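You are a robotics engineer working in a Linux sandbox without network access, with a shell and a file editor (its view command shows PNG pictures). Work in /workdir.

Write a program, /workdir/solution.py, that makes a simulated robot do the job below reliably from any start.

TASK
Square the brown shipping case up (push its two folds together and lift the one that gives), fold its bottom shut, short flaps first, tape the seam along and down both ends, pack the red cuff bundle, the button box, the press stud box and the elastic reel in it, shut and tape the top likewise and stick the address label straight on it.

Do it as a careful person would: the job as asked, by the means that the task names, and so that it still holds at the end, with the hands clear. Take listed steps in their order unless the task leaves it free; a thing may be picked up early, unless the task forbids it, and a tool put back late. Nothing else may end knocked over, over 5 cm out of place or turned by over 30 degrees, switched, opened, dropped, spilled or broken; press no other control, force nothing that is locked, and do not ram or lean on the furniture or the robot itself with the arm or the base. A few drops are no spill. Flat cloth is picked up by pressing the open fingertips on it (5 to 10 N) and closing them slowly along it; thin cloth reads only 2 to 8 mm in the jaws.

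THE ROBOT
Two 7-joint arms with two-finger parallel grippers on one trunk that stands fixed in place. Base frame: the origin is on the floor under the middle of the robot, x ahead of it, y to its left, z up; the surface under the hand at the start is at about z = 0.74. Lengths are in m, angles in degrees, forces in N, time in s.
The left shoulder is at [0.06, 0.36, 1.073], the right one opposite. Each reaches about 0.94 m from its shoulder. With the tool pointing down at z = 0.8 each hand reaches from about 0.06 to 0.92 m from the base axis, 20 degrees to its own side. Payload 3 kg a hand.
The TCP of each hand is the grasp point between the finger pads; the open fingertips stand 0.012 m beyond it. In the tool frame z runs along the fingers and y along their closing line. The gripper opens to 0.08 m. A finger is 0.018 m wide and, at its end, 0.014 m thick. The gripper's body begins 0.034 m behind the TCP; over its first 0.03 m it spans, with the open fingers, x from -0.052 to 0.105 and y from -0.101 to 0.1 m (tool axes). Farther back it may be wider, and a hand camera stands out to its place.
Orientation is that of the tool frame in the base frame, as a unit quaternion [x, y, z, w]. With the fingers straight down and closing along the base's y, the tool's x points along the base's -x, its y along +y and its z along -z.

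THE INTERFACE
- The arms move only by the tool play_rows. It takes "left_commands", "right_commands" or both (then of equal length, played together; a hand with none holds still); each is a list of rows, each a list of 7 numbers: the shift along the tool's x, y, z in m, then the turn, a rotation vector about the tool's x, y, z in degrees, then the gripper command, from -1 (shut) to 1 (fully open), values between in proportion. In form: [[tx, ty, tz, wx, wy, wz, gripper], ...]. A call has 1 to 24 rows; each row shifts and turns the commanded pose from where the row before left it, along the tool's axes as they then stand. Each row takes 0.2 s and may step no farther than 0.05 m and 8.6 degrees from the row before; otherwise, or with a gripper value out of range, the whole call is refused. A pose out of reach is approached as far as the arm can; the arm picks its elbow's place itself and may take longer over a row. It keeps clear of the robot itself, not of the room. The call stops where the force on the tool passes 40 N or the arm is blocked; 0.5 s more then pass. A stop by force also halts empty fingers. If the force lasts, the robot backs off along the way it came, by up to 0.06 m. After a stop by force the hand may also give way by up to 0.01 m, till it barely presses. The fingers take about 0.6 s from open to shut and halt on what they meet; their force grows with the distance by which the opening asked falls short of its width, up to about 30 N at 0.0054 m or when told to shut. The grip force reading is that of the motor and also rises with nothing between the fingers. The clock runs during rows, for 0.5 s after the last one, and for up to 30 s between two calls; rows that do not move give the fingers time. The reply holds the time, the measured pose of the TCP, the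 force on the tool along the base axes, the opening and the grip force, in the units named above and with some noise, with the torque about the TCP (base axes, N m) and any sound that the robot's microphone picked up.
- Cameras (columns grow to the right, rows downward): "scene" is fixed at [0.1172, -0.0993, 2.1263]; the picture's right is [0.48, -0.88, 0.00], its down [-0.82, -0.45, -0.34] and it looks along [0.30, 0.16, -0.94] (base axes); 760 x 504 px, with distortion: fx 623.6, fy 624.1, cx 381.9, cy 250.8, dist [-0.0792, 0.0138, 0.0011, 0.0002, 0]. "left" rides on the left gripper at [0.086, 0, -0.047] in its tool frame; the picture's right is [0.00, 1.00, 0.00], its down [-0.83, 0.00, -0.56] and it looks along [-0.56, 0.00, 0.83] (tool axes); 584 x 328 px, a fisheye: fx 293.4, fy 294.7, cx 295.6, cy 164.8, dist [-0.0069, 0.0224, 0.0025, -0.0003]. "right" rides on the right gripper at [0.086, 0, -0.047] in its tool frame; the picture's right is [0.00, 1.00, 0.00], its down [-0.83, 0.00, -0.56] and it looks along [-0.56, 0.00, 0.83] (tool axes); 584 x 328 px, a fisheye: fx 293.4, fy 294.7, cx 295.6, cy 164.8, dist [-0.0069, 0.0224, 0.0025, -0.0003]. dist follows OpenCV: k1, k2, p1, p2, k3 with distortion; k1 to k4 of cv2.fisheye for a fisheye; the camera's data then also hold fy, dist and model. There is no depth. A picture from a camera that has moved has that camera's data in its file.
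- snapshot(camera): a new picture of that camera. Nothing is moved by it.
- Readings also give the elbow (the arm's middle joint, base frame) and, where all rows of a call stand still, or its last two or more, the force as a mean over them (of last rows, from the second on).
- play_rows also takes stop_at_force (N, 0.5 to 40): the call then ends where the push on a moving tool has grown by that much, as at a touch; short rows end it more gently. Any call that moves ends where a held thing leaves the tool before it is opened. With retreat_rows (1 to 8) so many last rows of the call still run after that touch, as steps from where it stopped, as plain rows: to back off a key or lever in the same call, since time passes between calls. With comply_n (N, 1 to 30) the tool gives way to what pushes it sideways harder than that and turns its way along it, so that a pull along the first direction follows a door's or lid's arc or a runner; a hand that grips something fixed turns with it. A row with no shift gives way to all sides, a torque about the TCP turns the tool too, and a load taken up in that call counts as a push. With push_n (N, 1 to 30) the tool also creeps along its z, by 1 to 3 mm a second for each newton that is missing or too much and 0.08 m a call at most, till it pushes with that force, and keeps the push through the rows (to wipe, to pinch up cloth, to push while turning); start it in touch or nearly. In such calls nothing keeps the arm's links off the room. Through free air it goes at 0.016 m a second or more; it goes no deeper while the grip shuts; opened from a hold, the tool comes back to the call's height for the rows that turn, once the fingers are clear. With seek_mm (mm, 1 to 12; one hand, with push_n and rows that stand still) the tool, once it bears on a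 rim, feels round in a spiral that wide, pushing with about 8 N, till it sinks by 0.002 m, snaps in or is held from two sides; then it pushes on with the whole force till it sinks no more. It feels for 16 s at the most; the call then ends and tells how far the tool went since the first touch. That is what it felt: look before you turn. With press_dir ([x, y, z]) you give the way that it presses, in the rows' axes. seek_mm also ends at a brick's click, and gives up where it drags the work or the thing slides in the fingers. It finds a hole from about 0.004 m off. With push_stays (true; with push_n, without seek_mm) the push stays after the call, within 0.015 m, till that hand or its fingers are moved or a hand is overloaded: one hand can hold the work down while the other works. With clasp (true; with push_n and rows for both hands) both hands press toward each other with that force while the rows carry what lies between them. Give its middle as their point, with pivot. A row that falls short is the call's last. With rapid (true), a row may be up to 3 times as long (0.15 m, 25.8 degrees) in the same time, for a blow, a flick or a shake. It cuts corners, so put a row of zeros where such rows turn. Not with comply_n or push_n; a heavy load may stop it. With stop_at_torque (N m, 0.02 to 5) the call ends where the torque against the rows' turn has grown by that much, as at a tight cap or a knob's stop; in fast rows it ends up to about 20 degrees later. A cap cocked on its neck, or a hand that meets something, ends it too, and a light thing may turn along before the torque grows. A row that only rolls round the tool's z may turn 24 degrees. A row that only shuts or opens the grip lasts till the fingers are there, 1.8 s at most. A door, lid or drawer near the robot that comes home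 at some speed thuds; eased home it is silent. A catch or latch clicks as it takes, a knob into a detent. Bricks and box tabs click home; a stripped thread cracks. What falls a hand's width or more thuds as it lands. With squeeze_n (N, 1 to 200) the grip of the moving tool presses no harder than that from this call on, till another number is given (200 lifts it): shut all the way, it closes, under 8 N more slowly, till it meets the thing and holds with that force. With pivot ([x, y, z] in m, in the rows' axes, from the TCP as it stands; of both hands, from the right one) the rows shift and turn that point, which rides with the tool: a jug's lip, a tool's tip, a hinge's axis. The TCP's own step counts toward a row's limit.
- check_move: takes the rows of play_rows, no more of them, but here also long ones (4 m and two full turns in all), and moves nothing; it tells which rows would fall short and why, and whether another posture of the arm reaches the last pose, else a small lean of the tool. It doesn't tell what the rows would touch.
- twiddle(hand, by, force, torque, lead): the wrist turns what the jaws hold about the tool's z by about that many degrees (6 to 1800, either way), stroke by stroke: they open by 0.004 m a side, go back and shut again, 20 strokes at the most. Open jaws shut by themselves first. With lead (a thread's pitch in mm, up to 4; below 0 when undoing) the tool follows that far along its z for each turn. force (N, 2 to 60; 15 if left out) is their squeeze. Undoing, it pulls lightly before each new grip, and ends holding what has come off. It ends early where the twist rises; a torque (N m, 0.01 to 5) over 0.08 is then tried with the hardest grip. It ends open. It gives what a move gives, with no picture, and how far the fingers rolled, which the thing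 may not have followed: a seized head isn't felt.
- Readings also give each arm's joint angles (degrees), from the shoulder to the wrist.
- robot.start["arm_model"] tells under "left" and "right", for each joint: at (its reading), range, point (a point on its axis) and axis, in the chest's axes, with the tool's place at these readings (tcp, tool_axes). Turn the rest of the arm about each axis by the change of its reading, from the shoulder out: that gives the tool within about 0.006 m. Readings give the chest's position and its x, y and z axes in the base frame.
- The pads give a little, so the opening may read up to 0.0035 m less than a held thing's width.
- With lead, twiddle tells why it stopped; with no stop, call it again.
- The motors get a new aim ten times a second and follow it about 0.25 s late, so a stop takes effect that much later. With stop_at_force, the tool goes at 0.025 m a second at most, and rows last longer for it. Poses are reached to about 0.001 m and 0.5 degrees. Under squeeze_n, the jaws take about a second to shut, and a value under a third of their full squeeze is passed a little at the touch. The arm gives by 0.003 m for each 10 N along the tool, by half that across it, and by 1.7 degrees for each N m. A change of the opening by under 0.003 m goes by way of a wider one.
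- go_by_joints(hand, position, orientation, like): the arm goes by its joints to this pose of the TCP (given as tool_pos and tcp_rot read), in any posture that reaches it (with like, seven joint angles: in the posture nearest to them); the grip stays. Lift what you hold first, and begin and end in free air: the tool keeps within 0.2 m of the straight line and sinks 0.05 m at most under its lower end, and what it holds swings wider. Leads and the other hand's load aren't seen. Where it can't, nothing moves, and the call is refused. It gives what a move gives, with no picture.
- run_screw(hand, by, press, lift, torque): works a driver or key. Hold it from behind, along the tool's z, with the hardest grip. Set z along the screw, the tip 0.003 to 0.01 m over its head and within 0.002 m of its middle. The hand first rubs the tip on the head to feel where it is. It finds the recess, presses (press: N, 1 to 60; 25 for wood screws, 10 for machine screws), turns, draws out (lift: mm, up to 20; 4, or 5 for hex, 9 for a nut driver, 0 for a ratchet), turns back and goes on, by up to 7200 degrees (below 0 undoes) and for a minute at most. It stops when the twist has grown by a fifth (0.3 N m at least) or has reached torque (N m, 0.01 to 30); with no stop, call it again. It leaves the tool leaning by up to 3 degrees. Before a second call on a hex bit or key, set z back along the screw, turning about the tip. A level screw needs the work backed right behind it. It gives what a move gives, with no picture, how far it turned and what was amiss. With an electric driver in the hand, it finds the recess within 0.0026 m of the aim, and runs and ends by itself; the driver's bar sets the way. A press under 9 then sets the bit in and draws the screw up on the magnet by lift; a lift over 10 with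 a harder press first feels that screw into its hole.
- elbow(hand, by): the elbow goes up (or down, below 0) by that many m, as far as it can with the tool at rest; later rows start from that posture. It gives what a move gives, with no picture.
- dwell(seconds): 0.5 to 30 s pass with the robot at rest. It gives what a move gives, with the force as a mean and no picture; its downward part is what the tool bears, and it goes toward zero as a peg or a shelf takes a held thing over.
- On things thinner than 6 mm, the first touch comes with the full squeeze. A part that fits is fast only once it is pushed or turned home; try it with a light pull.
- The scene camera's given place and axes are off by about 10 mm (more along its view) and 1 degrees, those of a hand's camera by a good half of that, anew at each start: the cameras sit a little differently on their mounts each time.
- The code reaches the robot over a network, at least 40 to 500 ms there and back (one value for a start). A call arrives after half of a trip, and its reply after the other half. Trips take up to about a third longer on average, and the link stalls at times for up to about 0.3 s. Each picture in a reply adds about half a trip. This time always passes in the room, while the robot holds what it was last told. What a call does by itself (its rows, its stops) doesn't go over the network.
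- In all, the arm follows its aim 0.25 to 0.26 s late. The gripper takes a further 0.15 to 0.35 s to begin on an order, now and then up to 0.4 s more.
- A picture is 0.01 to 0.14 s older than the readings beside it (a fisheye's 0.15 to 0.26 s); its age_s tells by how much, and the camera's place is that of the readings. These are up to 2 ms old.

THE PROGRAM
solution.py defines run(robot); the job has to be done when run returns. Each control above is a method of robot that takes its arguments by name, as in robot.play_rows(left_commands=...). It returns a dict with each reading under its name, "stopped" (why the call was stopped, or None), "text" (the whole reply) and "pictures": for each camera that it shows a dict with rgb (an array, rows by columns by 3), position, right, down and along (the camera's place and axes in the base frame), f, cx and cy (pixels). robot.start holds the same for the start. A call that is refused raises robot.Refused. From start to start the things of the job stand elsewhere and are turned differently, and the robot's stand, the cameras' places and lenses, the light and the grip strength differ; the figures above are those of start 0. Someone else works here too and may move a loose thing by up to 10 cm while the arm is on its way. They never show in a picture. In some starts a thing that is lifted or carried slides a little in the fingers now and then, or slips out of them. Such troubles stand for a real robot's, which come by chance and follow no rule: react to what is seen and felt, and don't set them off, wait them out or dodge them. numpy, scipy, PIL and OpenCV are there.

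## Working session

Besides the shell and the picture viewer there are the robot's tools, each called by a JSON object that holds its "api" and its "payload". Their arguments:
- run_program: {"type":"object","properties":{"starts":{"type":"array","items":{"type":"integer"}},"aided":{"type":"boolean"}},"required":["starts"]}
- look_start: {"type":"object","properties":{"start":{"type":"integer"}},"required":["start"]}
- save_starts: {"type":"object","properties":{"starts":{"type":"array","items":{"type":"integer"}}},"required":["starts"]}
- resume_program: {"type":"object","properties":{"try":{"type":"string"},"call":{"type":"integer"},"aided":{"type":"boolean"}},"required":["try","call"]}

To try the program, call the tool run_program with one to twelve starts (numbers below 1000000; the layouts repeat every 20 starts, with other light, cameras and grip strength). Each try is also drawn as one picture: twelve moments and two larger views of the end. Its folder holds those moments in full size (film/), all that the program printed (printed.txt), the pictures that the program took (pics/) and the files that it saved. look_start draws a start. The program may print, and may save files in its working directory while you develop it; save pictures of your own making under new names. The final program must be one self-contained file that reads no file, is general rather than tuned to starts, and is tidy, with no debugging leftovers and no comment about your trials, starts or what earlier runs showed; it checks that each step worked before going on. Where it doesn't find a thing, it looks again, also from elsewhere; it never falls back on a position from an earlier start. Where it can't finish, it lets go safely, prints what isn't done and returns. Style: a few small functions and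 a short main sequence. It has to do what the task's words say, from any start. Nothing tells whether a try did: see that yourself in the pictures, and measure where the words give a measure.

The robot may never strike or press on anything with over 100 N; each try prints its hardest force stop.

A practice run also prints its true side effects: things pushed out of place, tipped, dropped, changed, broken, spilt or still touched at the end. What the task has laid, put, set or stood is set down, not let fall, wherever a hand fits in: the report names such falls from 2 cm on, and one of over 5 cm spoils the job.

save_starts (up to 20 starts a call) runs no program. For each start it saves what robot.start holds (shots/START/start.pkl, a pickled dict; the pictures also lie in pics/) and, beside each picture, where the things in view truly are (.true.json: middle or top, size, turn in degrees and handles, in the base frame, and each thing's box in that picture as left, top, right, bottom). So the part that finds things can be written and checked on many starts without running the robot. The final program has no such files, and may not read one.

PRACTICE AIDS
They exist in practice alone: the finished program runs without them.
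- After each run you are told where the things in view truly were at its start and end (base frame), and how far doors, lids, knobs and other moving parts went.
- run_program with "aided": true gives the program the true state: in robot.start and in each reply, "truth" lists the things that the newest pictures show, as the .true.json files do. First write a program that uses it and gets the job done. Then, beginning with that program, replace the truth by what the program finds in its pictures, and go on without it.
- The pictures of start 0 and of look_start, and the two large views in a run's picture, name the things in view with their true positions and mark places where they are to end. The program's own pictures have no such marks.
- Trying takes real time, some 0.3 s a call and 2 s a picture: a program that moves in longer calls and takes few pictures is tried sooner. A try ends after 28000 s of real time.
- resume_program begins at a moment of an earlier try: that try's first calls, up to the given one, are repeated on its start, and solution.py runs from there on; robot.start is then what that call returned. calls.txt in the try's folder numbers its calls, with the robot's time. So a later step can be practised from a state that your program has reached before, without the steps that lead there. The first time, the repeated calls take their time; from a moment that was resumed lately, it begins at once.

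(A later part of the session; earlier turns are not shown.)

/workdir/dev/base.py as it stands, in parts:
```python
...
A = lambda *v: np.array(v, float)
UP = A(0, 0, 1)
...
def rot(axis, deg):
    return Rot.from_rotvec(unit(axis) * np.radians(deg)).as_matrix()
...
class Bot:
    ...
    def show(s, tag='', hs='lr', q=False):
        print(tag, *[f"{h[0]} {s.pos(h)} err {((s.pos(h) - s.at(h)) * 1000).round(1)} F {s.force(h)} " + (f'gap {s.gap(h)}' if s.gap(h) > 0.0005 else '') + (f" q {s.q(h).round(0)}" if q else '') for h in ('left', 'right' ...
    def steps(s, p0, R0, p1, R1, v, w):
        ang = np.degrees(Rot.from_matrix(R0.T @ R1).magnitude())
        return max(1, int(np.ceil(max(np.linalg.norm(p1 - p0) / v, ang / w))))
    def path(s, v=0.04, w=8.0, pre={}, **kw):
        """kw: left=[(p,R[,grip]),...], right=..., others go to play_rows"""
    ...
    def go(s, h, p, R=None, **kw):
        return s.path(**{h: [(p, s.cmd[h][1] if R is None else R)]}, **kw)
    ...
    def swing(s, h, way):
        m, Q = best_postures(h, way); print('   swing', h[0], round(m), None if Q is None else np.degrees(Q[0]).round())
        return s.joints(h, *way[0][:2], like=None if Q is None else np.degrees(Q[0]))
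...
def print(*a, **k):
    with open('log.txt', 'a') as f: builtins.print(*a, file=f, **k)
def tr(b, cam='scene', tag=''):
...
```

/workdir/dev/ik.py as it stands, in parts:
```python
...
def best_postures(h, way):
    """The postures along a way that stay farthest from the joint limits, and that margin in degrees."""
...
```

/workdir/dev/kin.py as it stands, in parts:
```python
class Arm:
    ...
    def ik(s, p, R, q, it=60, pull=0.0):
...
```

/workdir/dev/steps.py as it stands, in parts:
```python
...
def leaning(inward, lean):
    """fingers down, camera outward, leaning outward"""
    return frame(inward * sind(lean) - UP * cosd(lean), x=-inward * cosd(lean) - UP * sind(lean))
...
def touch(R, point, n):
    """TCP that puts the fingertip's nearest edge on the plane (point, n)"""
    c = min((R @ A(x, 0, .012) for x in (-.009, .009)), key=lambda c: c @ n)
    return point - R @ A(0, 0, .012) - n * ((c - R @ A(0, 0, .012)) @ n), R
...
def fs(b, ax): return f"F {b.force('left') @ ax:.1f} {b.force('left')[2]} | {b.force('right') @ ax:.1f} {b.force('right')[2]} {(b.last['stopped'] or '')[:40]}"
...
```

```bash
cd /workdir && for f in e10 e11 e12 e13 e13a e13b e13c e13d e13e; do echo "#### $f"; cat dev/$f.py; done; cat lg; cat mont.py; cat an.py
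```

```text
#### e10
def run(robot):
    b = Bot(robot)
    b.go('left', A(0.5, 0.4, 1.1), DOWN)
    P = A(0.58, 0.0, 0.74); u = rot(UP, -78) @ A(1, 0, 0); v = np.cross(UP, u)
    z = b.at('right')[2]; R = frame(-UP, x=u)
    g = P + v * 0.0768 - u * 0.04; g[2] = z
    b.path(right=[(b.at('right') + UP * 0.02, b.cmd['right'][1]), (g + UP * 0.02, R), (g, R)], v=0.02, w=4)
    B = P + v * 0.075 - u * 0.11
    def tip(a, off=0):
        w = -(u * cosd(a) + v * sind(a)); m = -u * sind(a) + v * cosd(a)
        return B + w * 0.125 + m * (0.0215 + off) + UP * 0.16, leaning(rot(UP, max(0, a - 90) * 0.8 + 5) @ u, 60)
    b.grip['left'] = -1
    p, R = tip(15, 0.015)
    b.path(left=[(p - u * 0.07 + UP * 0.1, R), (p - u * 0.07, R), (p, R)], v=0.03); b.show('pusher', q=True)
    a0 = 15
    for a in (129, 75):
        b.path(left=[tip(x) for x in np.linspace(a0, a, 12)], v=0.01); a0 = a; mean(b, 'left', a, 1); tr(b)
    b.by('left', -u * 0.06 + UP * .15); tr(b)
    b.swing('left', [(A(.5, .42, 1.12), DOWN)])
    P = A(.55, .0, .74); u = rot(UP, -45) @ A(1, 0, 0); v = np.cross(UP, u)
    g2 = P + v * 0.0768 - u * 0.04; g2[2] = z; R2 = frame(-UP, x=u)
    b.path(right=[(g + UP * .01, b.cmd['right'][1]), (g2 + UP * .01, R2), (g2, R2)], v=.02, w=4); tr(b)
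    b.jaws('right', -0.3); b.by('right', UP * 0.1); tr(b)
    b.grip = dict(left=-1, right=-1)
    side = dict(right=-v, left=v)
    sp = lambda o, a, r=.058, off=0: flap_pose(P, o, .07675, .1765, a, r, 12, -1, off)
    for h, o in side.items(): b.swing(h, [(sp(o, 0, .16)[0] + o * .06, sp(o, 0)[1]), sp(o, 0), sp(o, -105)])
    b.path(**{h: [sp(o, 0, .11, .008), sp(o, 0, .058, .008)] for h, o in side.items()}, v=.02); b.show('in')
    b.path(**{h: [sp(o, a) for a in range(0, -106, -15)] for h, o in side.items()}, v=.008); tr(b, tag=fs(b, v))
    b.path(**{h: [sp(o, a) for a in (-80, -60, -40)] + [(sp(o, -40)[0] + UP * .12 + o * .1, sp(o, 0)[1])] for h, o in side.items()}, v=.012); tr(b)
    side = dict(right=u, left=-u)
    rr = lambda a: np.interp(a, [0, 45, 140], [.06, .06, .032])
    sh = lambda o, a, off=0: flap_pose(P, o, .11175, .173, a, rr(a), 25, 1, off)
    for h, o in side.items(): b.swing(h, [(sh(o, 0, .03)[0] + UP * .1, sh(o, 0)[1]), sh(o, 0), sh(o, 90), sh(o, 140)])
    b.path(**{h: [sh(o, 0, .02)] for h, o in side.items()}, v=.02); b.show('in')
    a0 = 0
    for a in (30, 60, 90, 120, 55, 120, 55, 135, 60, 135, 60, 150, 60):
        b.path(**{h: [sh(o, x) for x in np.linspace(a0, a, 6)] for h, o in side.items()}, v=.006)
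        st = b.last['stopped']
        if a == 135 and a0 == 60: b.r.dwell(seconds=30)
        a0 = a; tr(b, tag=f'{a} ' + fs(b, u))
        if st: return
    b.path(**{h: [(sh(o, 60)[0] + UP * .12 + o * .1, sh(o, 0)[1])] for h, o in side.items()}); tr(b)
#### e11
def run(robot):
    b = Bot(robot)
    P = A(.552, .003, .74); u = rot(UP, -46) @ A(1, 0, 0); v = np.cross(UP, u)
    side = dict(right=-v, left=v); b.grip = dict(left=1, right=1)
    fp = lambda o, a: fold_pose(P, o, .07675, .1765, a, 90, .043, 33)
    for h, o in side.items(): b.swing(h, [(fp(o, -58)[0] + UP * .1 + o * .02, fp(o, 0)[1]), fp(o, -58), fp(o, 0), fp(o, 60), fp(o, 90)])
    b.path(**{h: [(fp(o, -58)[0] + o * .02, fp(o, 0)[1])] for h, o in side.items()}, v=.02); b.show('in')
    for W in ([-58, -50, -40, -30], [-20, -10, 0], [10, 20], [30], [45], [60, 75], [85], [90], [94]):
        b.path(**{h: [fp(o, a) for a in W] for h, o in side.items()}, v=.005, stop_at_force=20)
        st = b.last['stopped']; tr(b, tag=f'{W[-1]} ' + fs(b, v))
        if st: return
    b.r.dwell(seconds=30); b.r.dwell(seconds=30); tr(b, tag=fs(b, v))
    b.path(**{h: [fp(o, a) for a in (75, 60, 45, 30)] for h, o in side.items()}, v=.008); tr(b, tag=fs(b, v))
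    b.path(**{h: [(fp(o, 30)[0] + UP * .1 + o * .1, fp(o, 0)[1])] for h, o in side.items()}); tr(b)
#### e12
def run(robot):
    b = Bot(robot)
    def clasp(P, yaw, off):
        v = rot(UP, yaw) @ A(0, 1, 0)
        return {h: touch(leaning(-o, 20), P + o * (.0785 + off) + UP * .15, o) for h, o in (('right', -v), ('left', v))}
    def both(W, **kw): b.path(**{h: [w[h] for w in W] for h in W[0]}, **kw)
    P0 = A(.553, .002, .74); P = A(.57, .02, .74)
    both([clasp(P0, -46, .015)]); both([clasp(P0, -46, -.002)], v=.004); b.show('clasp')
    both([clasp(P0 + (P - P0) * t + UP * .003 * (t < 1), -46 + 46 * t, -.002) for t in np.linspace(0, 1, 10)], v=.01, w=3); b.show('turned')
    both([clasp(P, 0, .02)], v=.004); both([clasp(P + UP * .15, 0, .1)]); tr(b)
    u = A(1, 0, 0); v = np.cross(UP, u); d = -u; top = .1783
    b.swing('left', [(A(.5, .42, 1.12), DOWN)])
    Rw = rot(UP, 27); roller = A(.606, -.364, .769) + Rw @ A(0.139, -0.059, 0)
    Rg = DOWN; pg = A(-.178, .042, -.004)
    g = roller + Rw @ pg; b.grip['right'] = .3
    b.swing('right', [(g + UP * .3, Rw @ Rg), (g, Rw @ Rg)])
    b.go('right', g + UP * .03); b.go('right', g, v=.005, stop_at_force=4); mean(b, 'right', 'at')
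    b.jaws('right', -1, 8); mean(b, 'right', 'gripped'); gun(b)
    b.by('right', UP * .1, v=.01)
    b.by('right', UP * .25, v=.03); mean(b, 'right', 'lifted', 1); gun(b)
    pg = A(-.181, .036, pg[2])
    def tool(s, z, lean):
        p, G = gunpose(P + d * s + UP * z, d, lean); return p + G @ pg, G @ Rg
    e = .1135 + .012
    W = [(-e - .02, top + .06, -5), (-e - .02, top - .05, -5), (-e, top, -5), (-.05, top + .012, 10), (.1, top + .012, 20), (e, top, 47), (e, top - .05, 52), (e, top - .05, 30)]
    b.swing('right', [tool(*w) for w in W]); mean(b, 'right', 'upright', 2); gun(b)
    b.go('right', *tool(*W[1])); gun(b)
    RL = frame(rot(u, -20) @ rot(v, -15) @ -UP, x=d); RL = leaning(u, 20); hp = touch(RL, P + d * .065 + UP * top, UP)[0]; b.grip['left'] = .75
    b.swing('left', [(hp + UP * .16, RL), (hp, RL)])
    b.go('left', hp + UP * .05); b.go('left', hp - UP * .005, v=.005); mean(b, 'left', 'hold'); gun(b)
    b.by('left', -UP * .003); mean(b, 'left', 'hold'); gun(b)
    b.go('right', *tool(-e + .015, top - .05, -5), v=.003, stop_at_force=2.5); mean(b, 'right', 'wall'); print((b.pos('right') - tool(-e, top - .05, -5)[0]) @ d); gun(b)
#### e13
P = A(.571, .0198, .74); u = A(1, 0, 0); v = np.cross(UP, u); d = -u; top = .1783; Rg = DOWN; pg = A(-.181, .036, -.004); e = .1135 + .012
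def tool(s, z, lean):
    p, G = gunpose(P + d * s + UP * z, d, lean); return p + G @ pg, G @ Rg
#### e13a
def run(robot):
    b = Bot(robot); b.grip['right'] = -1
    W = [(-e + .08, top + .2, -5), (-e - .02, top + .06, -5), (-e - .02, top - .05, -5), (-e, top, -5), (-.05, top + .012, 10), (.1, top + .012, 20), (e, top, 47), (e, top - .05, 52), (e, top - .05, 30)]
    b.path(right=[(A(.58, -.3, 1.2), tool(*W[0])[1]), tool(-e - .02, top + .1, -5)], w=5); b.show(q=True); mean(b, 'right', 'upright', 2); gun(b)
    b.path(right=[tool(*w) for w in W[1:3]]); gun(b); b.show(q=True)
    RL = leaning(u, 20); hp = touch(RL, P + d * .065 + UP * top, UP)[0]; b.grip['left'] = .75
    b.swing('left', [(hp + UP * .2, RL), (hp, RL)])
    b.go('left', hp + UP * .05); b.go('left', hp - UP * .005, v=.005); mean(b, 'left', 'hold'); gun(b)
    b.by('left', -UP * .003); mean(b, 'left', 'hold'); gun(b)
    b.go('right', *tool(-e + .015, top - .05, -5), v=.003, stop_at_force=2.5); mean(b, 'right', 'wall'); print((b.pos('right') - tool(-e, top - .05, -5)[0]) @ d); gun(b)
#### e13b
def run(robot):
    b = Bot(robot); b.grip = dict(right=-1, left=.75)
    RL = leaning(u, 20); hp = touch(RL, P + d * .065 + UP * top, UP)[0]
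    mean(b, 'left', 'now'); b.go('left', hp - UP * .007); mean(b, 'left', 'hold')
    def step(W, tag):
        b.path(right=[tool(*w) for w in W], v=.004, w=2); print(tag, said(b)); mean(b, 'right', '   ', .5); gun(b, 'left')
    k = .0045
    step([(-e + k, top - .05, -5)], 'press')
    step([(-e + k, top - .025, -5)], 'up')
    step([(-e + k, top, -5)], 'up')
    step([(-.1135 - (.012 - k) * cosd(a), top + (.012 - .003) * sind(a), -5) for a in (30, 60, 90)], 'corner')
    step([(-.09, top + .009, 0)], 'top')
    step([(-.06, top + .009, 5)], 'top')
    step([(-.04, top + .008, 10)], 'top'); gun(b)
#### e13c
def run(robot):
    b = Bot(robot); b.grip = dict(right=-1, left=.75)
    def step(W, tag):
        b.path(right=[tool(*w) for w in W], v=.004, w=2); print(tag, said(b), b.q('right').round()); mean(b, 'right', '   ', .5); gun(b)
    step([(-.04, top + .006, 10)], 'press')
    b.by('left', UP * .03, v=.005); gun(b, 'left')
    RL = leaning(-v, 40); hp = touch(RL, P + v * .058 + UP * top, UP)[0]; b.grip['left'] = 1
    b.path(left=[(b.at('left') + v * .15 + UP * .03, b.cmd['left'][1]), (hp + v * .1 + UP * .06, RL), (hp + UP * .02, RL)]); b.go('left', hp - UP * .006, v=.005); mean(b, 'left', 'hold')
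    step([(.03, top + .008, 10)], 'top')
    step([(.08, top + .008, 20)], 'top')
    step([(.1135, top + .008, 35)], 'top')
    k = .0045
    step([(.1135 + (.012 - k) * cosd(a), top + .008 * sind(a), 52 - a / 90 * 17) for a in (60, 30, 0)], 'corner')
    step([(e - k, top - .025, 52)], 'down')
    step([(e - k, top - .05, 52)], 'down')
    for a in (45, 40, 35, 30, 25, 20): step([(e - k, top - .05, a)], f'cut {a}')
#### e13d
def run(robot):
    b = Bot(robot); b.grip = dict(right=-1, left=1)
    b.path(right=[tool(e - .004, top - .05, 42), tool(e + .04, top - .04, 42), tool(e + .04, top + .1, 30)], v=.01, w=3); print(said(b)); gun(b)
    b.by('left', UP * .1); gun(b)
    b.path(right=[(A(.58, -.3, 1.2), tool(0, 0, 0)[1]), (A(.55, -.37, 1.1), rot(UP, 27) @ DOWN)], w=5); gun(b)
    C = P + UP * top
    for T, al, hint in ((C - u * .11 - UP * .02, u - UP * .8, UP), (C + u * .11 - UP * .02, -u * .8 - v * .5 - UP * .8, UP)):
        p, R = b.look('left', T, al, .2, hint)
        b.path(left=[(b.at('left') * A(1, 1, 0) + UP * 1.15, b.cmd['left'][1])])
        try:
            b.swing('left', [(p * A(1, 1, 0) + UP * 1.15, R), (p, R)]); b.go('left', p); b.snap('left')
        except robot.Refused as x: print(x)
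    print(b.truth.keys())
#### e13e
def run(robot):
    b = Bot(robot); b.grip = dict(right=-1, left=1)
    b.swing('left', [(A(.5, .42, 1.12), DOWN)])
    R = rot(UP, 27) @ DOWN
    b.go('right', A(.579, -.397, .79), R); b.go('right', A(.579, -.397, .76), v=.004, stop_at_force=4); b.show(); b.jaws('right', .3); b.by('right', UP * .3); gun(b)
    R = frame(-UP, x=A(1, -.3, 0)); b.swing('right', [(A(.66, -.05, 1.1), R), (A(.72, 0, 1.), R)]); b.go('right', A(.72, .02, 1.)); b.snap('right')
    b.go('right', A(.74, .02, .95)); b.snap('right'); b.by('right', UP * .15)
#!/bin/bash
cut -c1-${2:-240} $(ls -d /workdir/runs/* | tail -${1:-1} | head -1)/log.txt
import sys
from PIL import Image
def mont(files,out,cols=2,scale=1.0,crop=None):
    ims=[Image.open(f).convert('RGB') for f in files]
    if crop: ims=[i.crop(crop) for i in ims]
    ims=[i.resize((int(i.width*scale),int(i.height*scale)),Image.LANCZOS) for i in ims]
    w=max(i.width for i in ims);h=max(i.height for i in ims)
    W=Image.new('RGB',(w*cols,h*((len(ims)+cols-1)//cols)))
    for k,i in enumerate(ims): W.paste(i,((k%cols)*w,(k//cols)*h))
    W.save(out)
if __name__=='__main__':
    mont(sys.argv[4:],sys.argv[1],int(sys.argv[2]),float(sys.argv[3]))
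exec(open('/workdir/dev/base.py').read()); exec(open('/workdir/dev/cam.py').read())
from PIL import Image
def load(f):
    p=json.load(open(f+'.json')); p['rgb']=np.array(Image.open(f+'.png').convert('RGB')); return p
def grid(im,w,h,res,step=0.01):
    im=im.copy(); o=im.copy()
    for k in range(-50,50):
        x=int(round((k*step+w/2)/res)); y=int(round((k*step+h/2)/res)); c=(0,255,255) if k%5==0 else (90,160,160)
        cv2.line(o,(x,0),(x,im.shape[0]),c,1); cv2.line(o,(0,y),(im.shape[1],y),c,1)
    return cv2.addWeighted(im,0.7,o,0.3,0)
def save(im,f): Image.fromarray(im).save(f)
exec(open('/workdir/dev/kin.py').read())
from builtins import print
S0=pickle.load(open('/workdir/shots/0/start.pkl','rb'))
ARM={h:Arm(S0['arm_model'][h],A(0,0,1.073)) for h in ('left','right')}
```

```bash
cd /workdir && cat k2.py k5.py lay.py; cat shots/15/pics/*scene*.true.json | head -c 7000; ls runs/030_start15 runs/030_start15/film
```

```text
exec(open('/workdir/an.py').read())
import sys
print(ARM['right'].lim.round(2).tolist()); print(ARM['right'].pt, ARM['right'].q0, ARM['right'].p0)
HAND = np.array([[0, y, -0.068, 0.036] for y in (-0.07, -0.035, 0, 0.035, 0.07)] + [[0.093, 0, -0.064, 0.026], [-0.03, 0, -0.06, 0.028], [0, 0, -0.12, 0.05], [0, 0, -0.17, 0.05], [0, 0, -0.01, 0.02]])
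def spheres(h, q):
    p, R, pts, axs = ARM[h].fk(q)
    S = [np.c_[p + HAND[:, :3] @ R.T, HAND[:, 3]]]
    sh, el, wr = pts[1], pts[3], pts[5]
    j7 = p - R[:, 2] * 0.215
    S.append([[*(el + (wr - el) * t), r] for t, r in ((0, .095), (.25, .075), (.5, .075), (.75, .08), (1, .085))])
    S.append([[*(sh + (el - sh) * t), .085] for t in (0, .33, .66)] + [[*j7, .06], [*(j7 - R[:, 2] * 0.04), .055]])
    return np.vstack(S)
GUN = np.array([[0, 0, 0, .028], [-.04, .03, 0, .035], [-.107, .058, 0, .062], [-.2, .036, 0, .02], [-.24, .036, 0, .02], [-.28, .036, 0, .02]])
def clear(a, b): return (np.linalg.norm(a[:, None, :3] - b[None, :, :3], axis=2) - a[:, None, 3] - b[None, :, 3]).min()
pg = A(-0.18, 0.036, -0.004)
def tapepath(c, d, top):
    W = [(-.125, top - .055, -50), (-.125, top, -45), (-.113, top + .012, -20), (-.05, top + .012, 10), (0.04, top + .012, 10), (.113, top + .012, 35), (.125, top, 55), (.125, top - .05, 60), (.125, top - .05, 35)]
    out = []
    for s, z, lean in W:
        p, G = gunpose(c + d * s + UP * z, d, lean); out.append((p + G @ pg, G @ DOWN, np.c_[p + GUN[:, :3] @ G.T, GUN[:, 3]]))
    return out
rng = np.random.default_rng(0)
def track(h, poses, tries=8):
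    best = (-99, None); arm = ARM[h]
    for k in range(tries):
        q = arm.lim.mean(1) + (rng.random(7) - .5) * (arm.lim[:, 1] - arm.lim[:, 0]) * 0.6; q[1] = abs(q[1]) * .5; q[0] *= .4; q[2] *= .3
        Q = []; m = 99
        for P in poses:
            q, e = arm.ik(P[0], P[1], q, pull=0.15)
            if e > 2e-3 or (Q and np.abs(q - Q[-1]).max() > 1.3): m = -99; break
            Q.append(q); m = min(m, arm.margin(q))
        if m > best[0]: best = (m, Q)
    return best
if __name__ == '__main__':
  for th in (0, 30, 45, 60, 75, 90, 110):
    d = A(-cosd(th), sind(th), 0) if 0 else A(-np.cos(np.radians(th)), np.sin(np.radians(th)), 0)
    s = f'{th:4d}'
    for c in ((.44, 0), (.52, -.15), (.52, .1), (.68, -.08)):
        for top in (.105, .178):
            m, Q = track('right', tapepath(A(*c, .74), d, top)); s += f' {m:5.0f}'
    print(s, np.degrees(Q[0]).round() if Q else '', np.degrees(Q[-2]).round() if Q else '')
exec(open('/workdir/an.py').read()); exec(open('/workdir/dev/ik.py').read()); exec(open('/workdir/dev/steps.py').read())
pg = A(-0.185, 0.036, -0.004)
def tapepath(c, d, top, Rg=DOWN, a0=-5, a1=52):
    e=.1255
    W = [(-e, top - .055, a0), (-e, top, a0), (-.113, top + .012, a0), (-.05, top + .012, 5), (0.04, top + .012, 10), (.113, top + .012, 25), (e, top, a1 - 5), (e, top - .05, a1), (e, top - .05, 30)]
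    out = []
    for s, z, lean in W:
        p, G = gunpose(c + d * s + UP * z, d, lean); out.append((p + G @ pg, G @ Rg))
    return out
GR = {'tail 0': DOWN, 'tail 12': rot(A(0, 1, 0), -12) @ DOWN, 'nose 22': rot(A(0, 1, 0), -22) @ rot(UP, 180) @ DOWN}
if __name__ == '__main__':
 for name, Rg in GR.items():
  print(name, '  P= (.42,-.1) (.42,.1) (.52,-.15) (.52,.1) (.6,0) (.66,-.1) (.66,.1)')
  for th in (-60,-45,-30, -15, 0, 15, 30, 45, 60, 75, 90):
    d = A(-cosd(th), sind(th), 0); s = f'{th:4d}'
    for c in ((.42, -.1),(.42,.1), (.52, -.15), (.52, .1), (.6, 0), (.66, -.1),(.66,.1)):
        s+=' |'
        for top in (.105, .178):
            m, Q = best_postures('right', tapepath(A(*c, .74), d, top, Rg)); s += f' {m:3.0f}'
            if c == (.52, .1) and top == .105: q = Q
    print(s, *(() if q is None else (np.degrees(q[0]).round().astype(int), np.degrees(q[-4]).round().astype(int))))
exec(open('/workdir/an.py').read())
import glob
def truth(s):
    T = {}
    for f in glob.glob(f'/workdir/shots/{s}/pics/*.true.json'):
        for t in json.load(open(f))['things']: T[t['name']] = t
    return T
def rect(t, sx=None, sy=None):
    R = rot(UP, t['yaw']); sx = sx or t['size'][0]; sy = sy or t['size'][1]
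    return np.array([np.array(t['centre']) + R @ A(a * sx / 2, b * sy / 2, 0) for a, b in ((-1, -1), (1, -1), (1, 1), (-1, 1))])
if __name__ == '__main__':
    ims = []
    for s in range(20):
        T = truth(s); pic = load(f'/workdir/shots/{s}/pics/000_scene'); res = 0.0034
        im = ortho(pic, A(0.65, 0, 0.74), A(0, -1, 0), A(-1, 0, 0), 1.3, 0.9, res).copy()
        px = lambda P: np.int32(np.stack([(0.65 - P[..., 1]) / res, (1.1 - P[..., 0]) / res], -1))
        for n, col in (('red tape gun', (255, 0, 0)), ('label feeder', (0, 0, 255)), ('grey trims tray', (0, 255, 0)), ('shipping case leaflet', (255, 255, 0))):
            if n in T: cv2.polylines(im, [px(rect(T[n]))], True, col)
        C = T['brown shipping case']; u = rot(UP, C['yaw']) @ A(1, 0, 0)
        cv2.polylines(im, [px(rect({'centre': np.array(C['centre']) + 0.075 * u, 'yaw': C['yaw']}, 0.37, 0.252))], True, (255, 0, 255))
        for x in (0.3, 0.5, 0.7, 0.9): cv2.circle(im, tuple(px(A(x, 0, 0))), 2, (0, 255, 255), -1)
        cv2.putText(im, str(s), (5, 20), 0, 0.7, (0, 255, 255), 2); ims.append(im)
        print(s, *[f"{n.split()[-1]} {T[n]['centre'][:2]} {T[n]['yaw']:.0f}" for n in ('brown shipping case', 'red tape gun', 'label feeder', 'grey trims tray', 'shipping case leaflet') if n in T])
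    save(np.vstack([np.hstack(ims[i:i + 5]) for i in range(0, 20, 5)]), '/workdir/v/a.png')
{"time_s": 0.0, "things": [{"name": "brown shipping case", "centre": [0.522, 0.045, 0.742], "size": [0.22, 0.101, 0.004], "yaw": -101.0, "tilt": 0, "foot_top_z": [0.74, 0.743]}, {"name": "red cuff bundle", "centre": [0.52, 0.424, 0.762], "size": [0.05, 0.112, 0.036], "yaw": 75.0, "tilt": 0, "foot_top_z": [0.744, 0.78], "box": [293, 192, 313, 216]}, {"name": "brown shipping case inside", "top": [0.478, 0.053, 0.818], "size": [0.208, 0.138], "yaw": -101.0}, {"name": "button box", "centre": [0.642, 0.388, 0.762], "size": [0.075, 0.048, 0.036], "yaw": 159.0, "tilt": 0, "foot_top_z": [0.744, 0.78], "box": [325, 190, 359, 213]}, {"name": "press stud box", "centre": [0.666, 0.469, 0.764], "size": [0.066, 0.044, 0.04], "yaw": 167.0, "tilt": 0, "foot_top_z": [0.744, 0.784], "box": [327, 170, 356, 190]}, {"name": "elastic reel", "centre": [0.537, 0.509, 0.766], "size": [0.053, 0.053, 0.044], "yaw": 73.0, "tilt": 0, "foot_top_z": [0.744, 0.788], "box": [294, 175, 299, 193]}, {"name": "address label", "centre": [0.853, -0.194, 0.815], "size": [0.076, 0.114, 0.0], "yaw": -78.0, "tilt": 0, "foot_top_z": [0.814, 0.816], "box": [537, 297, 621, 354]}, {"name": "brown shipping case back bottom flap", "centre": [0.407, -0.086, 0.751], "handles": [[0.371, -0.115, 0.751]], "moves": "turns", "axis": [-0.19, -0.98, 0.0], "pivot": [0.444, -0.093, 0.751], "now": 0.0, "shut_open": [90.0, 0.0], "box": [269, 330, 327, 445]}, {"name": "brown shipping case right bottom flap", "centre": [0.404, -0.121, 0.744], "handles": [[0.379, -0.092, 0.744]], "moves": "turns", "axis": [0.19, 0.98, -0.03], "pivot": [0.442, -0.128, 0.744], "now": -0.0, "shut_open": [90.0, 0.0], "box": [277, 437, 327, 447]}, {"name": "brown shipping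 case back wall", "centre": [0.494, -0.102, 0.751], "moves": "turns", "axis": [-0.98, 0.19, 0.0], "pivot": [0.473, -0.21, 0.749], "now": 178.0, "shut_open": [90.0, 0.0], "box": [313, 321, 397, 439]}, {"name": "brown shipping case right wall", "centre": [0.487, -0.137, 0.744], "moves": "turns", "axis": [-0.98, 0.19, 0.0], "pivot": [0.501, -0.063, 0.743], "now": 2.0, "shut_open": [90.0, 0.0], "box": [329, 428, 395, 440]}, {"name": "brown shipping case front bottom flap", "centre": [0.435, 0.062, 0.742], "handles": [[0.412, 0.102, 0.742]], "moves": "turns", "axis": [0.19, 0.98, 0.0], "pivot": [0.472, 0.055, 0.742], "now": 0.0, "shut_open": [90.0, 0.0], "box": [268, 285, 313, 336]}, {"name": "brown shipping case left bottom flap", "centre": [0.445, 0.095, 0.748], "handles": [[0.411, 0.077, 0.749]], "moves": "turns", "axis": [-0.19, -0.98, 0.03], "pivot": [0.483, 0.088, 0.748], "now": 0.0, "shut_open": [90.0, 0.0], "box": [270, 278, 315, 335]}, {"name": "brown shipping case left wall", "centre": [0.529, 0.08, 0.748], "moves": "turns", "axis": [-0.98, 0.19, 0.0], "pivot": [0.515, 0.006, 0.749], "now": 2.0, "shut_open": [90.0, 0.0], "box": [308, 272, 369, 329]}, {"name": "brown shipping case back top flap", "centre": [0.581, -0.119, 0.751], "handles": [[0.611, -0.124, 0.751]], "moves": "turns", "axis": [0.19, 0.98, 0.0], "pivot": [0.544, -0.112, 0.751], "now": 0.0, "shut_open": [90.0, 0.0], "box": [371, 317, 446, 425]}, {"name": "grey trims tray", "centre": [0.587, 0.448, 0.748], "size": [0.2, 0.27, 0.016], "yaw": 73.0, "tilt": 0, "foot_top_z": [0.74, 0.756], "box": [253, 174, 372, 226]}]}runs/030_start15:
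calls.txt
film
film.png
log.txt
pics
printed.txt
solution.py

runs/030_start15/film:
00_440s.png
01_440s.png
02_464s.png
03_464s.png
04_464s.png
05_464s.png
06_478s.png
07_478s.png
08_478s.png
09_478s.png
10_487s.png
11_487s.png
```

View /workdir/runs/030_start15/film.png

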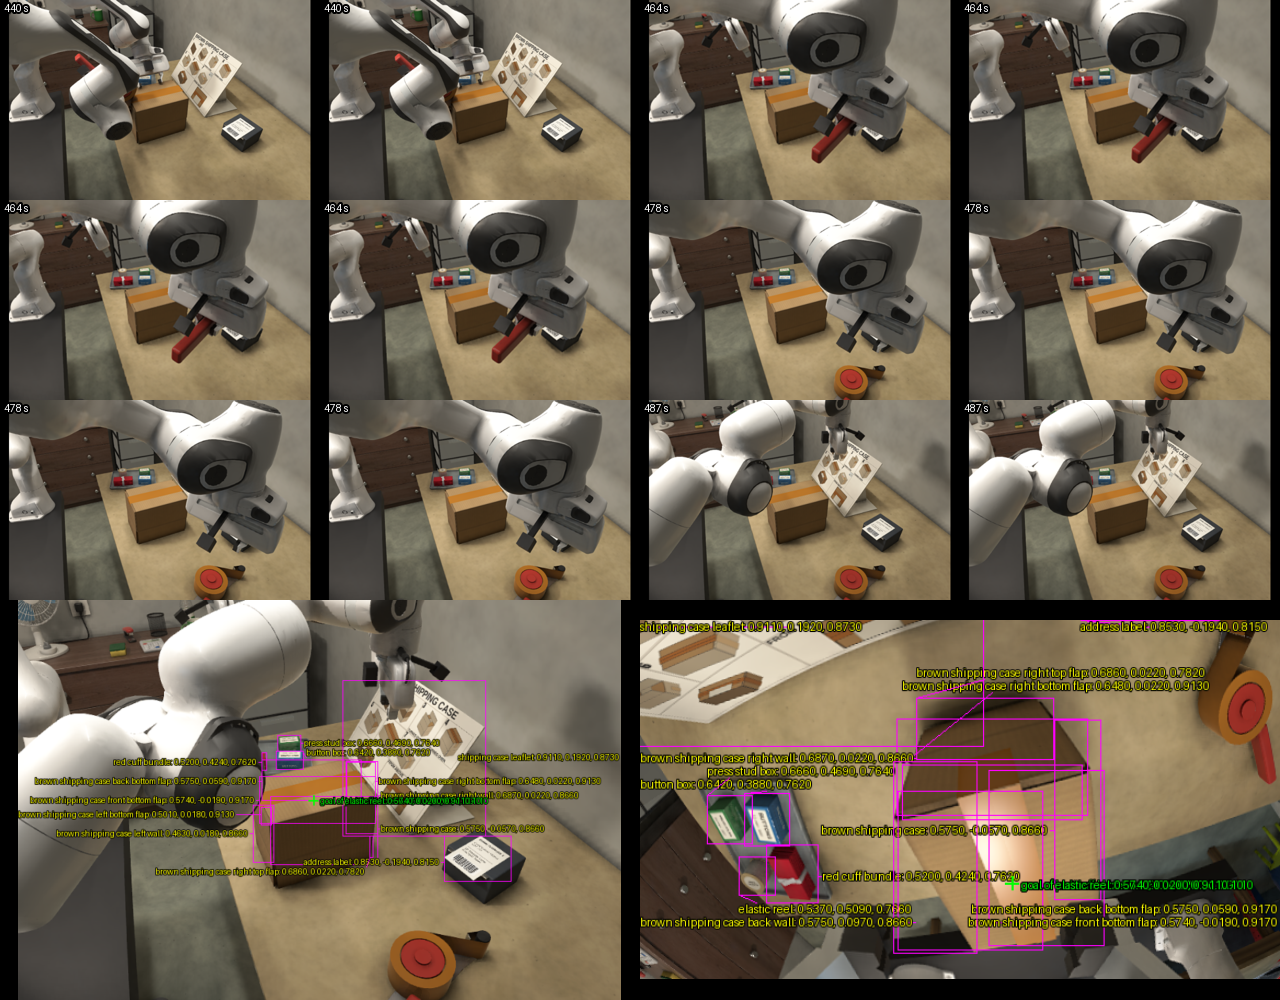

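```bash
cd /workdir && python3 lay.py; cat runs/030_start15/log.txt; tail -3 runs/030_start15/calls.txt; cat runs/030_start15/printed.txt | head -30
```

```text
0 case [0.533, 0.014] -86 feeder [0.777, -0.3] -90 tray [0.558, 0.346] -175 leaflet [0.857, 0.07] -90
1 case [0.525, 0.005] -76 tray [0.593, 0.316] -174
2 case [0.454, 0.087] -54 feeder [0.734, -0.15] -55 tray [0.549, 0.402] 71
3 case [0.507, -0.087] -72 gun [0.591, -0.441] 9 tray [0.627, 0.326] -164
4 case [0.559, -0.027] -106 feeder [0.74, -0.26] -69 tray [0.581, 0.289] 154
5 case [0.459, -0.061] -95 gun [0.535, -0.403] -6 feeder [0.77, -0.197] -90 tray [0.453, 0.254] -6 leaflet [0.774, 0.164] -82
6 case [0.48, 0.116] -92 tray [0.553, 0.414] -55
7 case [0.504, -0.179] -78 tray [0.554, 0.106] -103
8 case [0.577, 0.064] -65 tray [0.624, 0.457] 47
9 case [0.586, 0.205] -87 tray [0.494, 0.482] 110
10 case [0.432, -0.054] -67 feeder [0.727, -0.323] -95 tray [0.449, 0.276] -116 leaflet [0.819, 0.039] -100
11 case [0.567, -0.063] -104 feeder [0.833, -0.301] -85 tray [0.576, 0.256] -39
12 case [0.557, 0.01] -53 tray [0.6, 0.451] -81
13 case [0.603, -0.003] -72 gun [0.676, -0.349] 9 tray [0.64, 0.272] -97
14 case [0.492, 0.071] -50 gun [0.528, -0.344] -11 feeder [0.806, -0.259] -119 tray [0.513, 0.395] 78 leaflet [0.883, 0.074] -85
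15 case [0.522, 0.045] -101 tray [0.587, 0.448] 73
16 case [0.516, 0.173] -93 gun [0.556, -0.306] -5 tray [0.543, 0.441] -94
17 case [0.414, 0.015] -87 tray [0.453, 0.35] -13
18 case [0.509, -0.11] -73 tray [0.649, 0.197] -6 leaflet [0.921, 0.068] -89
19 case [0.697, -0.041] -88 tray [0.703, 0.319] 77
   swing l 42 [ -3. -20.  -5. 132.  -2.  67.  -6.]
 l [0.5    0.4197 1.1202] err [ 0.  -0.3  0.2] F [ 0.8 -0.5 -0.3] gap 0.0798 r [ 0.5796 -0.3964  0.7657] err [0. 0. 0.] F [ 1.3 -0.1 -3. ] gap 0.0219 stopped in row 8 (right hand): the force on the tool changed
  gun in tool [-0.035  0.018  0.296] case [0.575, -0.057, 0.866] 1.0 90 90.2 90.1
   swing r 57 [  25.   22.    3.   84.   -1.   74. -135.]
   !! ['right hand out of reach, approached as far as the arm can: row 4 (row 4: the arm is stretched; short by 0.027 m and 0.0 degrees)']
232 484.7 s play_rows
233 484.9 s snapshot
234 486.4 s play_rows
```

```bash
cd /workdir && cat >> dev/steps.py <<'EOF'
def both(b, W, **kw): return b.path(**{h: [w[h] for w in W] for h in W[0]}, **kw)
def flip_pose(P, v, phi, height, off, way=1):
    T = rot(v, phi * way); out = {}
    for h, o in (('left', v), ('right', -v)):
        p, R = touch(leaning(-o, 60 + 55 * phi / 180), o * (.0785 + off), o)
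        out[h] = (P + UP * height + T @ p, T @ R)
    return out
EOF
cat > k6.py <<'EOF'
exec(open('/workdir/an.py').read()); exec(open('/workdir/dev/ik.py').read()); exec(open('/workdir/dev/steps.py').read())
import time; t=time.time()
for way in (1,-1):
  for yaw in (-45,-30,-15,0,15,30):
    s=f'{way} {yaw:4d}'
    for c in ((.42, -.1),(.42,.1), (.52, -.2), (.52, .1), (.6, 0), (.66, -.1),(.66,.1)):
        P=A(*c,.74); v=rot(UP,yaw)@A(0,1,0)
        W=[flip_pose(P,v,0,.1,0,way)]+[flip_pose(P,v,a,.18,0,way) for a in range(0,181,30)]+[flip_pose(P,v,180,.08,0,way)]
        s+=' |'+''.join(f" {best_postures(h,[w[h] for w in W])[0]:3.0f}" for h in ('left','right'))
    print(s)
print(time.time()-t)
EOF
python3 k6.py
```

```text
1  -45 |  53  -9 |  52 -34 | -99   9 |  43 -51 | -99  -8 | -99  11 | -99 -15
1  -30 |  49   1 |  41 -14 |  38  15 |  55  -1 |  39  19 | -99  35 | -99  12
1  -15 |  35   8 |  28  15 |  43  23 |  46  26 |  46  39 |  35  39 |  42  33
1    0 |  26  14 |  14  26 |  39  35 |  33  42 |  38  38 |  41  49 |  49  41
1   15 |  15  28 |   8  35 |  16  49 |  22  38 |  39  46 |  33  42 |  39  35
1   30 | -14  41 |   1  49 | -12  53 |  21  49 |  19  39 |  12 -99 |  35 -99
-1  -45 | -99 -15 | -38 -14 | -99  -7 | -99 -51 | -99 -40 | -99 -16 | -99 -35
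-1  -30 | -40  -7 | -37 -50 | -99 -13 | -55 -34 | -99 -11 | -99   4 | -99 -14
-1  -15 | -17   2 | -32 -12 | -99 -15 | -47  -7 | -99   1 | -99 -18 | -99  -0
-1    0 |   3 -15 | -15   3 |   0 -38 | -26  -6 | -26 -26 | -99 -99 | -99 -99
-1   15 | -12 -32 |   2 -17 | -13 -44 |  -2 -34 |   1 -99 |  -0 -99 | -18 -99
-1   30 | -50 -37 |  -7 -40 | -36 -48 |  -2 -99 | -11 -99 | -14 -99 |   4 -99
9.767377376556396
```

```bash
cd /workdir && cat > dev/e14.py <<'EOF'
def run(robot):
    b = Bot(robot); b.grip = dict(right=1, left=1)
    P = A(.574, .02, .74); v = rot(UP, 1) @ A(0, 1, 0); u = np.cross(v, UP)
    b.go('right', A(.6, -.25, 1.15))
    fp = lambda phi, z, off: flip_pose(P, v, phi, z, off)
    W = [fp(0, .1, 0)] + [fp(a, .18, 0) for a in range(0, 181, 30)] + [fp(180, .08, 0)]
    for h in ('left', 'right'): b.swing(h, [fp(0, .3, .08)[h]] + [w[h] for w in W])
    both(b, [fp(0, .2, .03), fp(0, .1, .02)]); b.show('pre', q=True)
    both(b, [fp(0, .1, -.002)], v=.004); print(fs(b, v)); tr(b)
    both(b, [fp(0, .18, -.002)], v=.015); print(fs(b, v)); tr(b)
    for k in range(0, 180, 60):
        both(b, [fp(a, .18, -.002) for a in range(k + 10, k + 61, 10)], w=5); print(fs(b, v)); b.show(q=True); tr(b)
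        if b.last['stopped']: return
    both(b, [fp(180, .09, -.002)], v=.015); print(fs(b, v))
    both(b, [fp(180, .0775, -.002)], v=.003); print(fs(b, v)); tr(b)
    both(b, [fp(180, .0775, .02)], v=.004); both(b, [fp(180, .3, .08)]); tr(b)
EOF
cat dev/base.py dev/ik.py dev/steps.py dev/e14.py > solution.py
```

```text
(no output)
```

{"api": "resume_program", "payload": {"try": "runs/030_start15", "call": 234, "aided": true}}

```text
start 15: the program ran to its end; ended at 525 s after 20 calls; force stops 0; side effects: none; picture: runs/031_start15/film.png
truly, at the start (base frame, m): brown shipping case middle [0.522, 0.045, 0.742], turned -101.0 degrees; red cuff bundle middle [0.52, 0.424, 0.762], turned 75.0 degrees; brown shipping case inside top [0.478, 0.053, 0.818], turned -101.0 degrees; button box middle [0.642, 0.388, 0.762], turned 159.0 degrees; press stud box middle [0.666, 0.469, 0.764], turned 167.0 degrees; elastic reel middle [0.537, 0.509, 0.766], turned 73.0 degrees; address label middle [0.853, -0.194, 0.815], turned -78.0 degrees; brown shipping case back bottom flap middle [0.407, -0.086, 0.751], turned to 0.0 degrees (shut 90.0, open 0.0); brown shipping case right bottom flap middle [0.404, -0.121, 0.744], turned to -0.0 degrees (shut 90.0, open 0.0); brown shipping case back wall middle [0.494, -0.102, 0.751], turned to 178.0 degrees (shut 90.0, open 0.0); brown shipping case right wall middle [0.487, -0.137, 0.744], turned to 2.0 degrees (shut 90.0, open 0.0); brown shipping case front bottom flap middle [0.435, 0.062, 0.742], turned to 0.0 degrees (shut 90.0, open 0.0); brown shipping case left bottom flap middle [0.445, 0.095, 0.748], turned to 0.0 degrees (shut 90.0, open 0.0); brown shipping case left wall middle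 [0.529, 0.08, 0.748], turned to 2.0 degrees (shut 90.0, open 0.0); brown shipping case back top flap middle [0.581, -0.119, 0.751], turned to 0.0 degrees (shut 90.0, open 0.0); grey trims tray middle [0.587, 0.448, 0.748], turned 73.0 degrees
truly, at the end (base frame, m): brown shipping case middle [0.483, -0.057, 0.854], turned 91.0 degrees; red cuff bundle middle [0.52, 0.424, 0.762], turned 75.0 degrees; brown shipping case inside top [0.437, 0.018, 0.852], turned 91.0 degrees; button box middle [0.642, 0.388, 0.762], turned 159.0 degrees; press stud box middle [0.666, 0.469, 0.764], turned 167.0 degrees; elastic reel middle [0.537, 0.509, 0.766], turned 73.0 degrees; address label middle [0.853, -0.194, 0.815], turned -78.0 degrees; brown shipping case right top flap middle [0.566, 0.023, 0.965], turned to 0.6 degrees (shut 90.0, open 0.0); brown shipping case right wall middle [0.481, 0.021, 0.965], turned to 89.1 degrees (shut 90.0, open 0.0); brown shipping case back top flap middle [0.569, 0.097, 0.853], turned to 0.7 degrees (shut 90.0, open 0.0); brown shipping case front top flap middle [0.572, -0.055, 0.854], turned to 0.6 degrees (shut 90.0, open 0.0); brown shipping case back wall middle [0.48, 0.096, 0.853], turned to 90.9 degrees (shut 90.0, open 0.0); brown shipping case right bottom flap middle [0.434, 0.02, 0.927], turned to 89.8 degrees (shut 90.0, open 0.0); brown shipping case back bottom flap middle [0.43, 0.057, 0.854], turned to 89.9 degrees (shut 90.0, open 0.0); brown shipping case front bottom flap middle [0.431, -0.02, 0.853], turned to 90.2 degrees (shut 90.0, open 0.0); red tape gun middle [0.607, -0.363, 0.769], turned 27.0 degrees
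truly, parts that move: brown shipping case back bottom flap turns from 90 (shut) to 0 (open) degrees: 0 at the start, 0 to 90.1 on the way, 89.9 at the end; brown shipping case right bottom flap turns from 90 (shut) to 0 (open) degrees: -0 at the start, -0 to 89.8 on the way, 89.8 at the end; brown shipping case back wall turns from 90 (shut) to 0 (open) degrees: 178 at the start, 90.9 to 178 on the way, 90.9 at the end; brown shipping case right wall turns from 90 (shut) to 0 (open) degrees: 2 at the start, 2 to 89.1 on the way, 89.1 at the end; brown shipping case front bottom flap turns from 90 (shut) to 0 (open) degrees: 0 at the start, 0 to 90.2 on the way, 90.2 at the end; brown shipping case left bottom flap turns from 90 (shut) to 0 (open) degrees: 0 at the start, 0 to 89.9 on the way, 89.8 at the end; brown shipping case left wall turns from 90 (shut) to 0 (open) degrees: 2 at the start, 2 to 89.1 on the way, 89.1 at the end; brown shipping case back top flap turns from 90 (shut) to 0 (open) degrees: 0 at the start, 0 to 1 on the way, 0.7 at the end
```

```bash
cd /workdir; ./lg; tail -1 runs/031*/calls.txt
```

```text
   swing l 42 [  71.    7.  -71.  129.   72.   74. -128.]
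   swing r 46 [ -28.    5.   36.  127.   67.   65. -124.]
pre l [0.573  0.1326 0.8469] err [ 1.  -0.8  0.9] F [-0.6  0.9 -0.5] gap 0.0798 q [  55.   39.  -48.  125.  100.   81. -147.] r [ 0.5757 -0.0925  0.8468] err [-0.3  0.9  0.8] F [-0.4 -0.6  0.1] gap 0.0802 q [ -17.   34.   34.  122.   73.   
F 4.9 1.2 | -4.5 -0.1 
  case [0.576, -0.056, 0.866] yaw 1.0 tilt 90; baw=90.9 fbof=90.2 babof=90.1 lbof=89.9
F 3.3 -0.7 | -3.8 -1.1 
  case [0.576, -0.057, 0.945] yaw 1.0 tilt 90; baw=90.9 fbof=90.2 babof=90.1 lbof=89.9
F 2.7 -0.8 | -3.6 -0.8 
 l [0.5749 0.1125 0.9203] err [ 0.4  2.4 -0.9] F [ 0.3  2.7 -0.8] gap 0.08 q [ 41.  39. -40. 118.  98. 106. -88.] r [ 0.5785 -0.0724  0.9201] err [ 0.8 -2.4 -1.1] F [ 0.1 -3.6 -0.8] gap 0.0802 q [-21.  38.  34. 115.  72.  71. -84.] 
  case [0.597, -0.057, 0.93] yaw 1.0 tilt 90; baw=90.9 fbof=90.2 babof=90.1 lbof=89.9
F 3.4 -0.5 | -2.9 -1.3 
 l [0.5709 0.1115 0.9191] err [-0.3  2.1 -1.6] F [ 0.5  3.4 -0.5] gap 0.08 q [ 41.  31. -35. 130. 111.  95. -32.] r [ 0.5745 -0.072   0.9194] err [ 0.1 -2.5 -1.3] F [ 0.  -2.9 -1.3] gap 0.0802 q [-23.  33.  36. 125.  92.  64. -35.] 
  case [0.598, -0.057, 0.9] yaw -179.0 tilt 90; baw=90.9 fbof=90.2 babof=90 lbof=89.9
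F 5.6 -1.0 | -5.2 -0.6 
 l [0.572  0.1135 0.9248] err [-0.4  2.3 -0.3] F [ 0.3  5.6 -1. ] gap 0.08 q [ 47.  23. -39. 127.  93.  75.  38.] r [ 0.5765 -0.0727  0.9249] err [ 0.9 -1.5 -0.2] F [-0.5 -5.2 -0.6] gap 0.0802 q [-16.  24.  34. 124.  77.  51.  42.] 
  case [0.515, -0.058, 0.872] yaw -179.0 tilt 90; baw=91 fbof=90.2 babof=90
F 5.2 2.7 | -5.3 4.3 
F 6.1 4.9 | -6.2 3.6 
  case [0.483, -0.057, 0.854] yaw 89.0 tilt 91; baw=90.9 fbof=90.2 babof=89.9 lbof=89.8
  case [0.483, -0.057, 0.854] yaw 91.0 tilt 91; rw=89.1 rbof=89.8 babof=89.9 fbof=90.2 lbof=89.8
254 524.6 s snapshot
```

```bash
cd /workdir && ls runs/031*/pics runs/031*/film; python3 mont.py v/a.png 2 0.9 $(ls runs/031*/pics/*scene.png | tail -6 | head -4)
```

```text
runs/031_start15/film:
00_465s.png
01_490s.png
02_501s.png
03_501s.png
04_503s.png
05_508s.png
06_512s.png
07_517s.png
08_521s.png
09_521s.png
10_525s.png
11_525s.png

runs/031_start15/pics:
292_scene.json
292_scene.png
294_scene.json
294_scene.png
296_scene.json
296_scene.png
298_scene.json
298_scene.png
300_scene.json
300_scene.png
303_scene.json
303_scene.png
306_scene.json
306_scene.png
```

View /workdir/v/a.png

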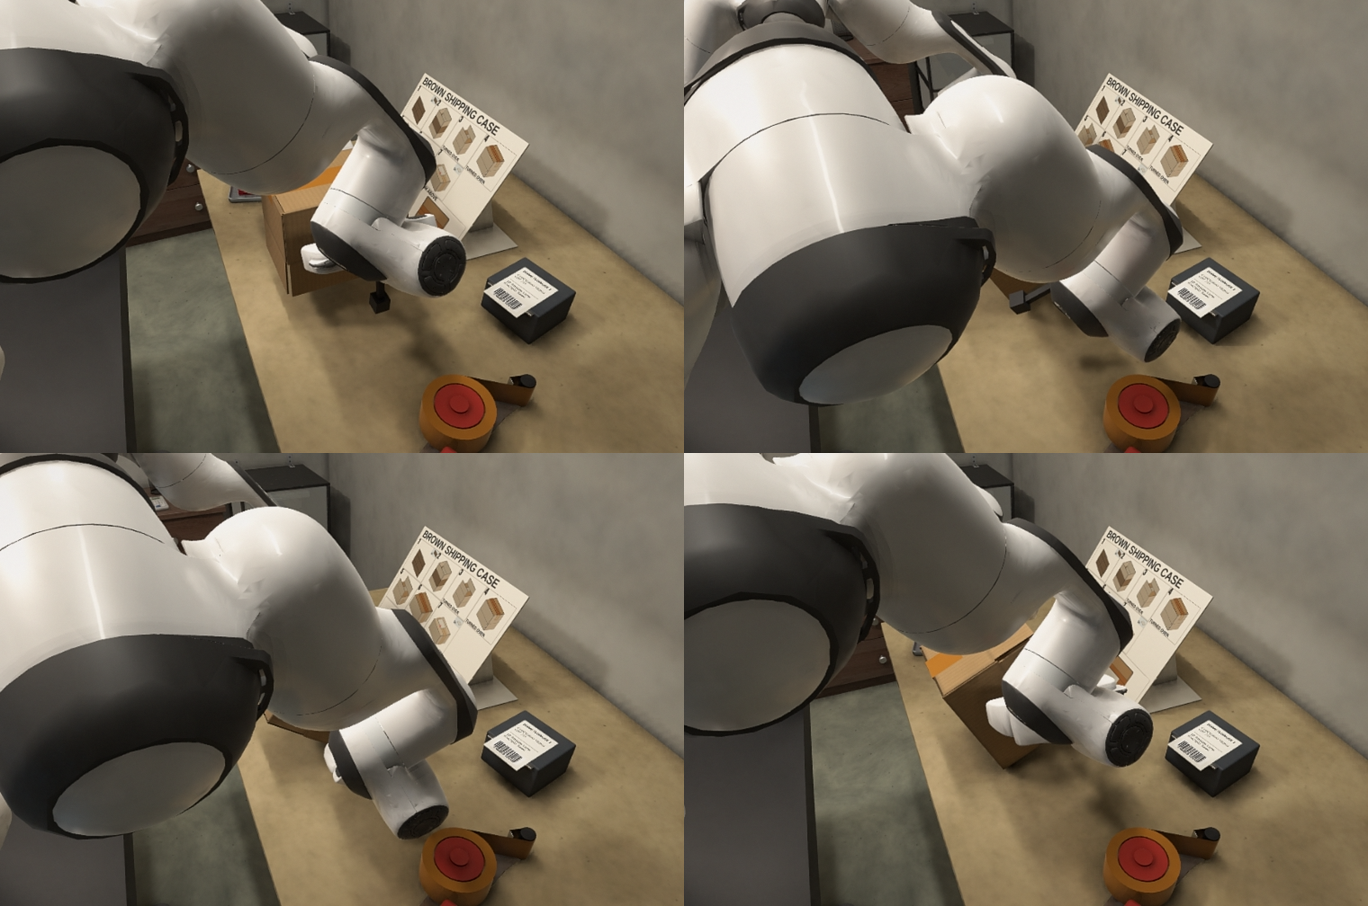

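```bash
cd /workdir && sed -i 's/-\.002)/-.0055)/g' dev/e14.py && sed -i "s/print(fs(b, v)); b.show(q=True); tr(b)/print(fs(b, v), b.R('left').T @ b.torque('left'), b.R('right').T @ b.torque('right')); tr(b)/; s/range(0, 180, 60)/range(0, 180, 30)/; s/k + 61/k + 31/" dev/e14.py && cat dev/base.py dev/ik.py dev/steps.py dev/e14.py > solution.py
```

```text
(no output)
```

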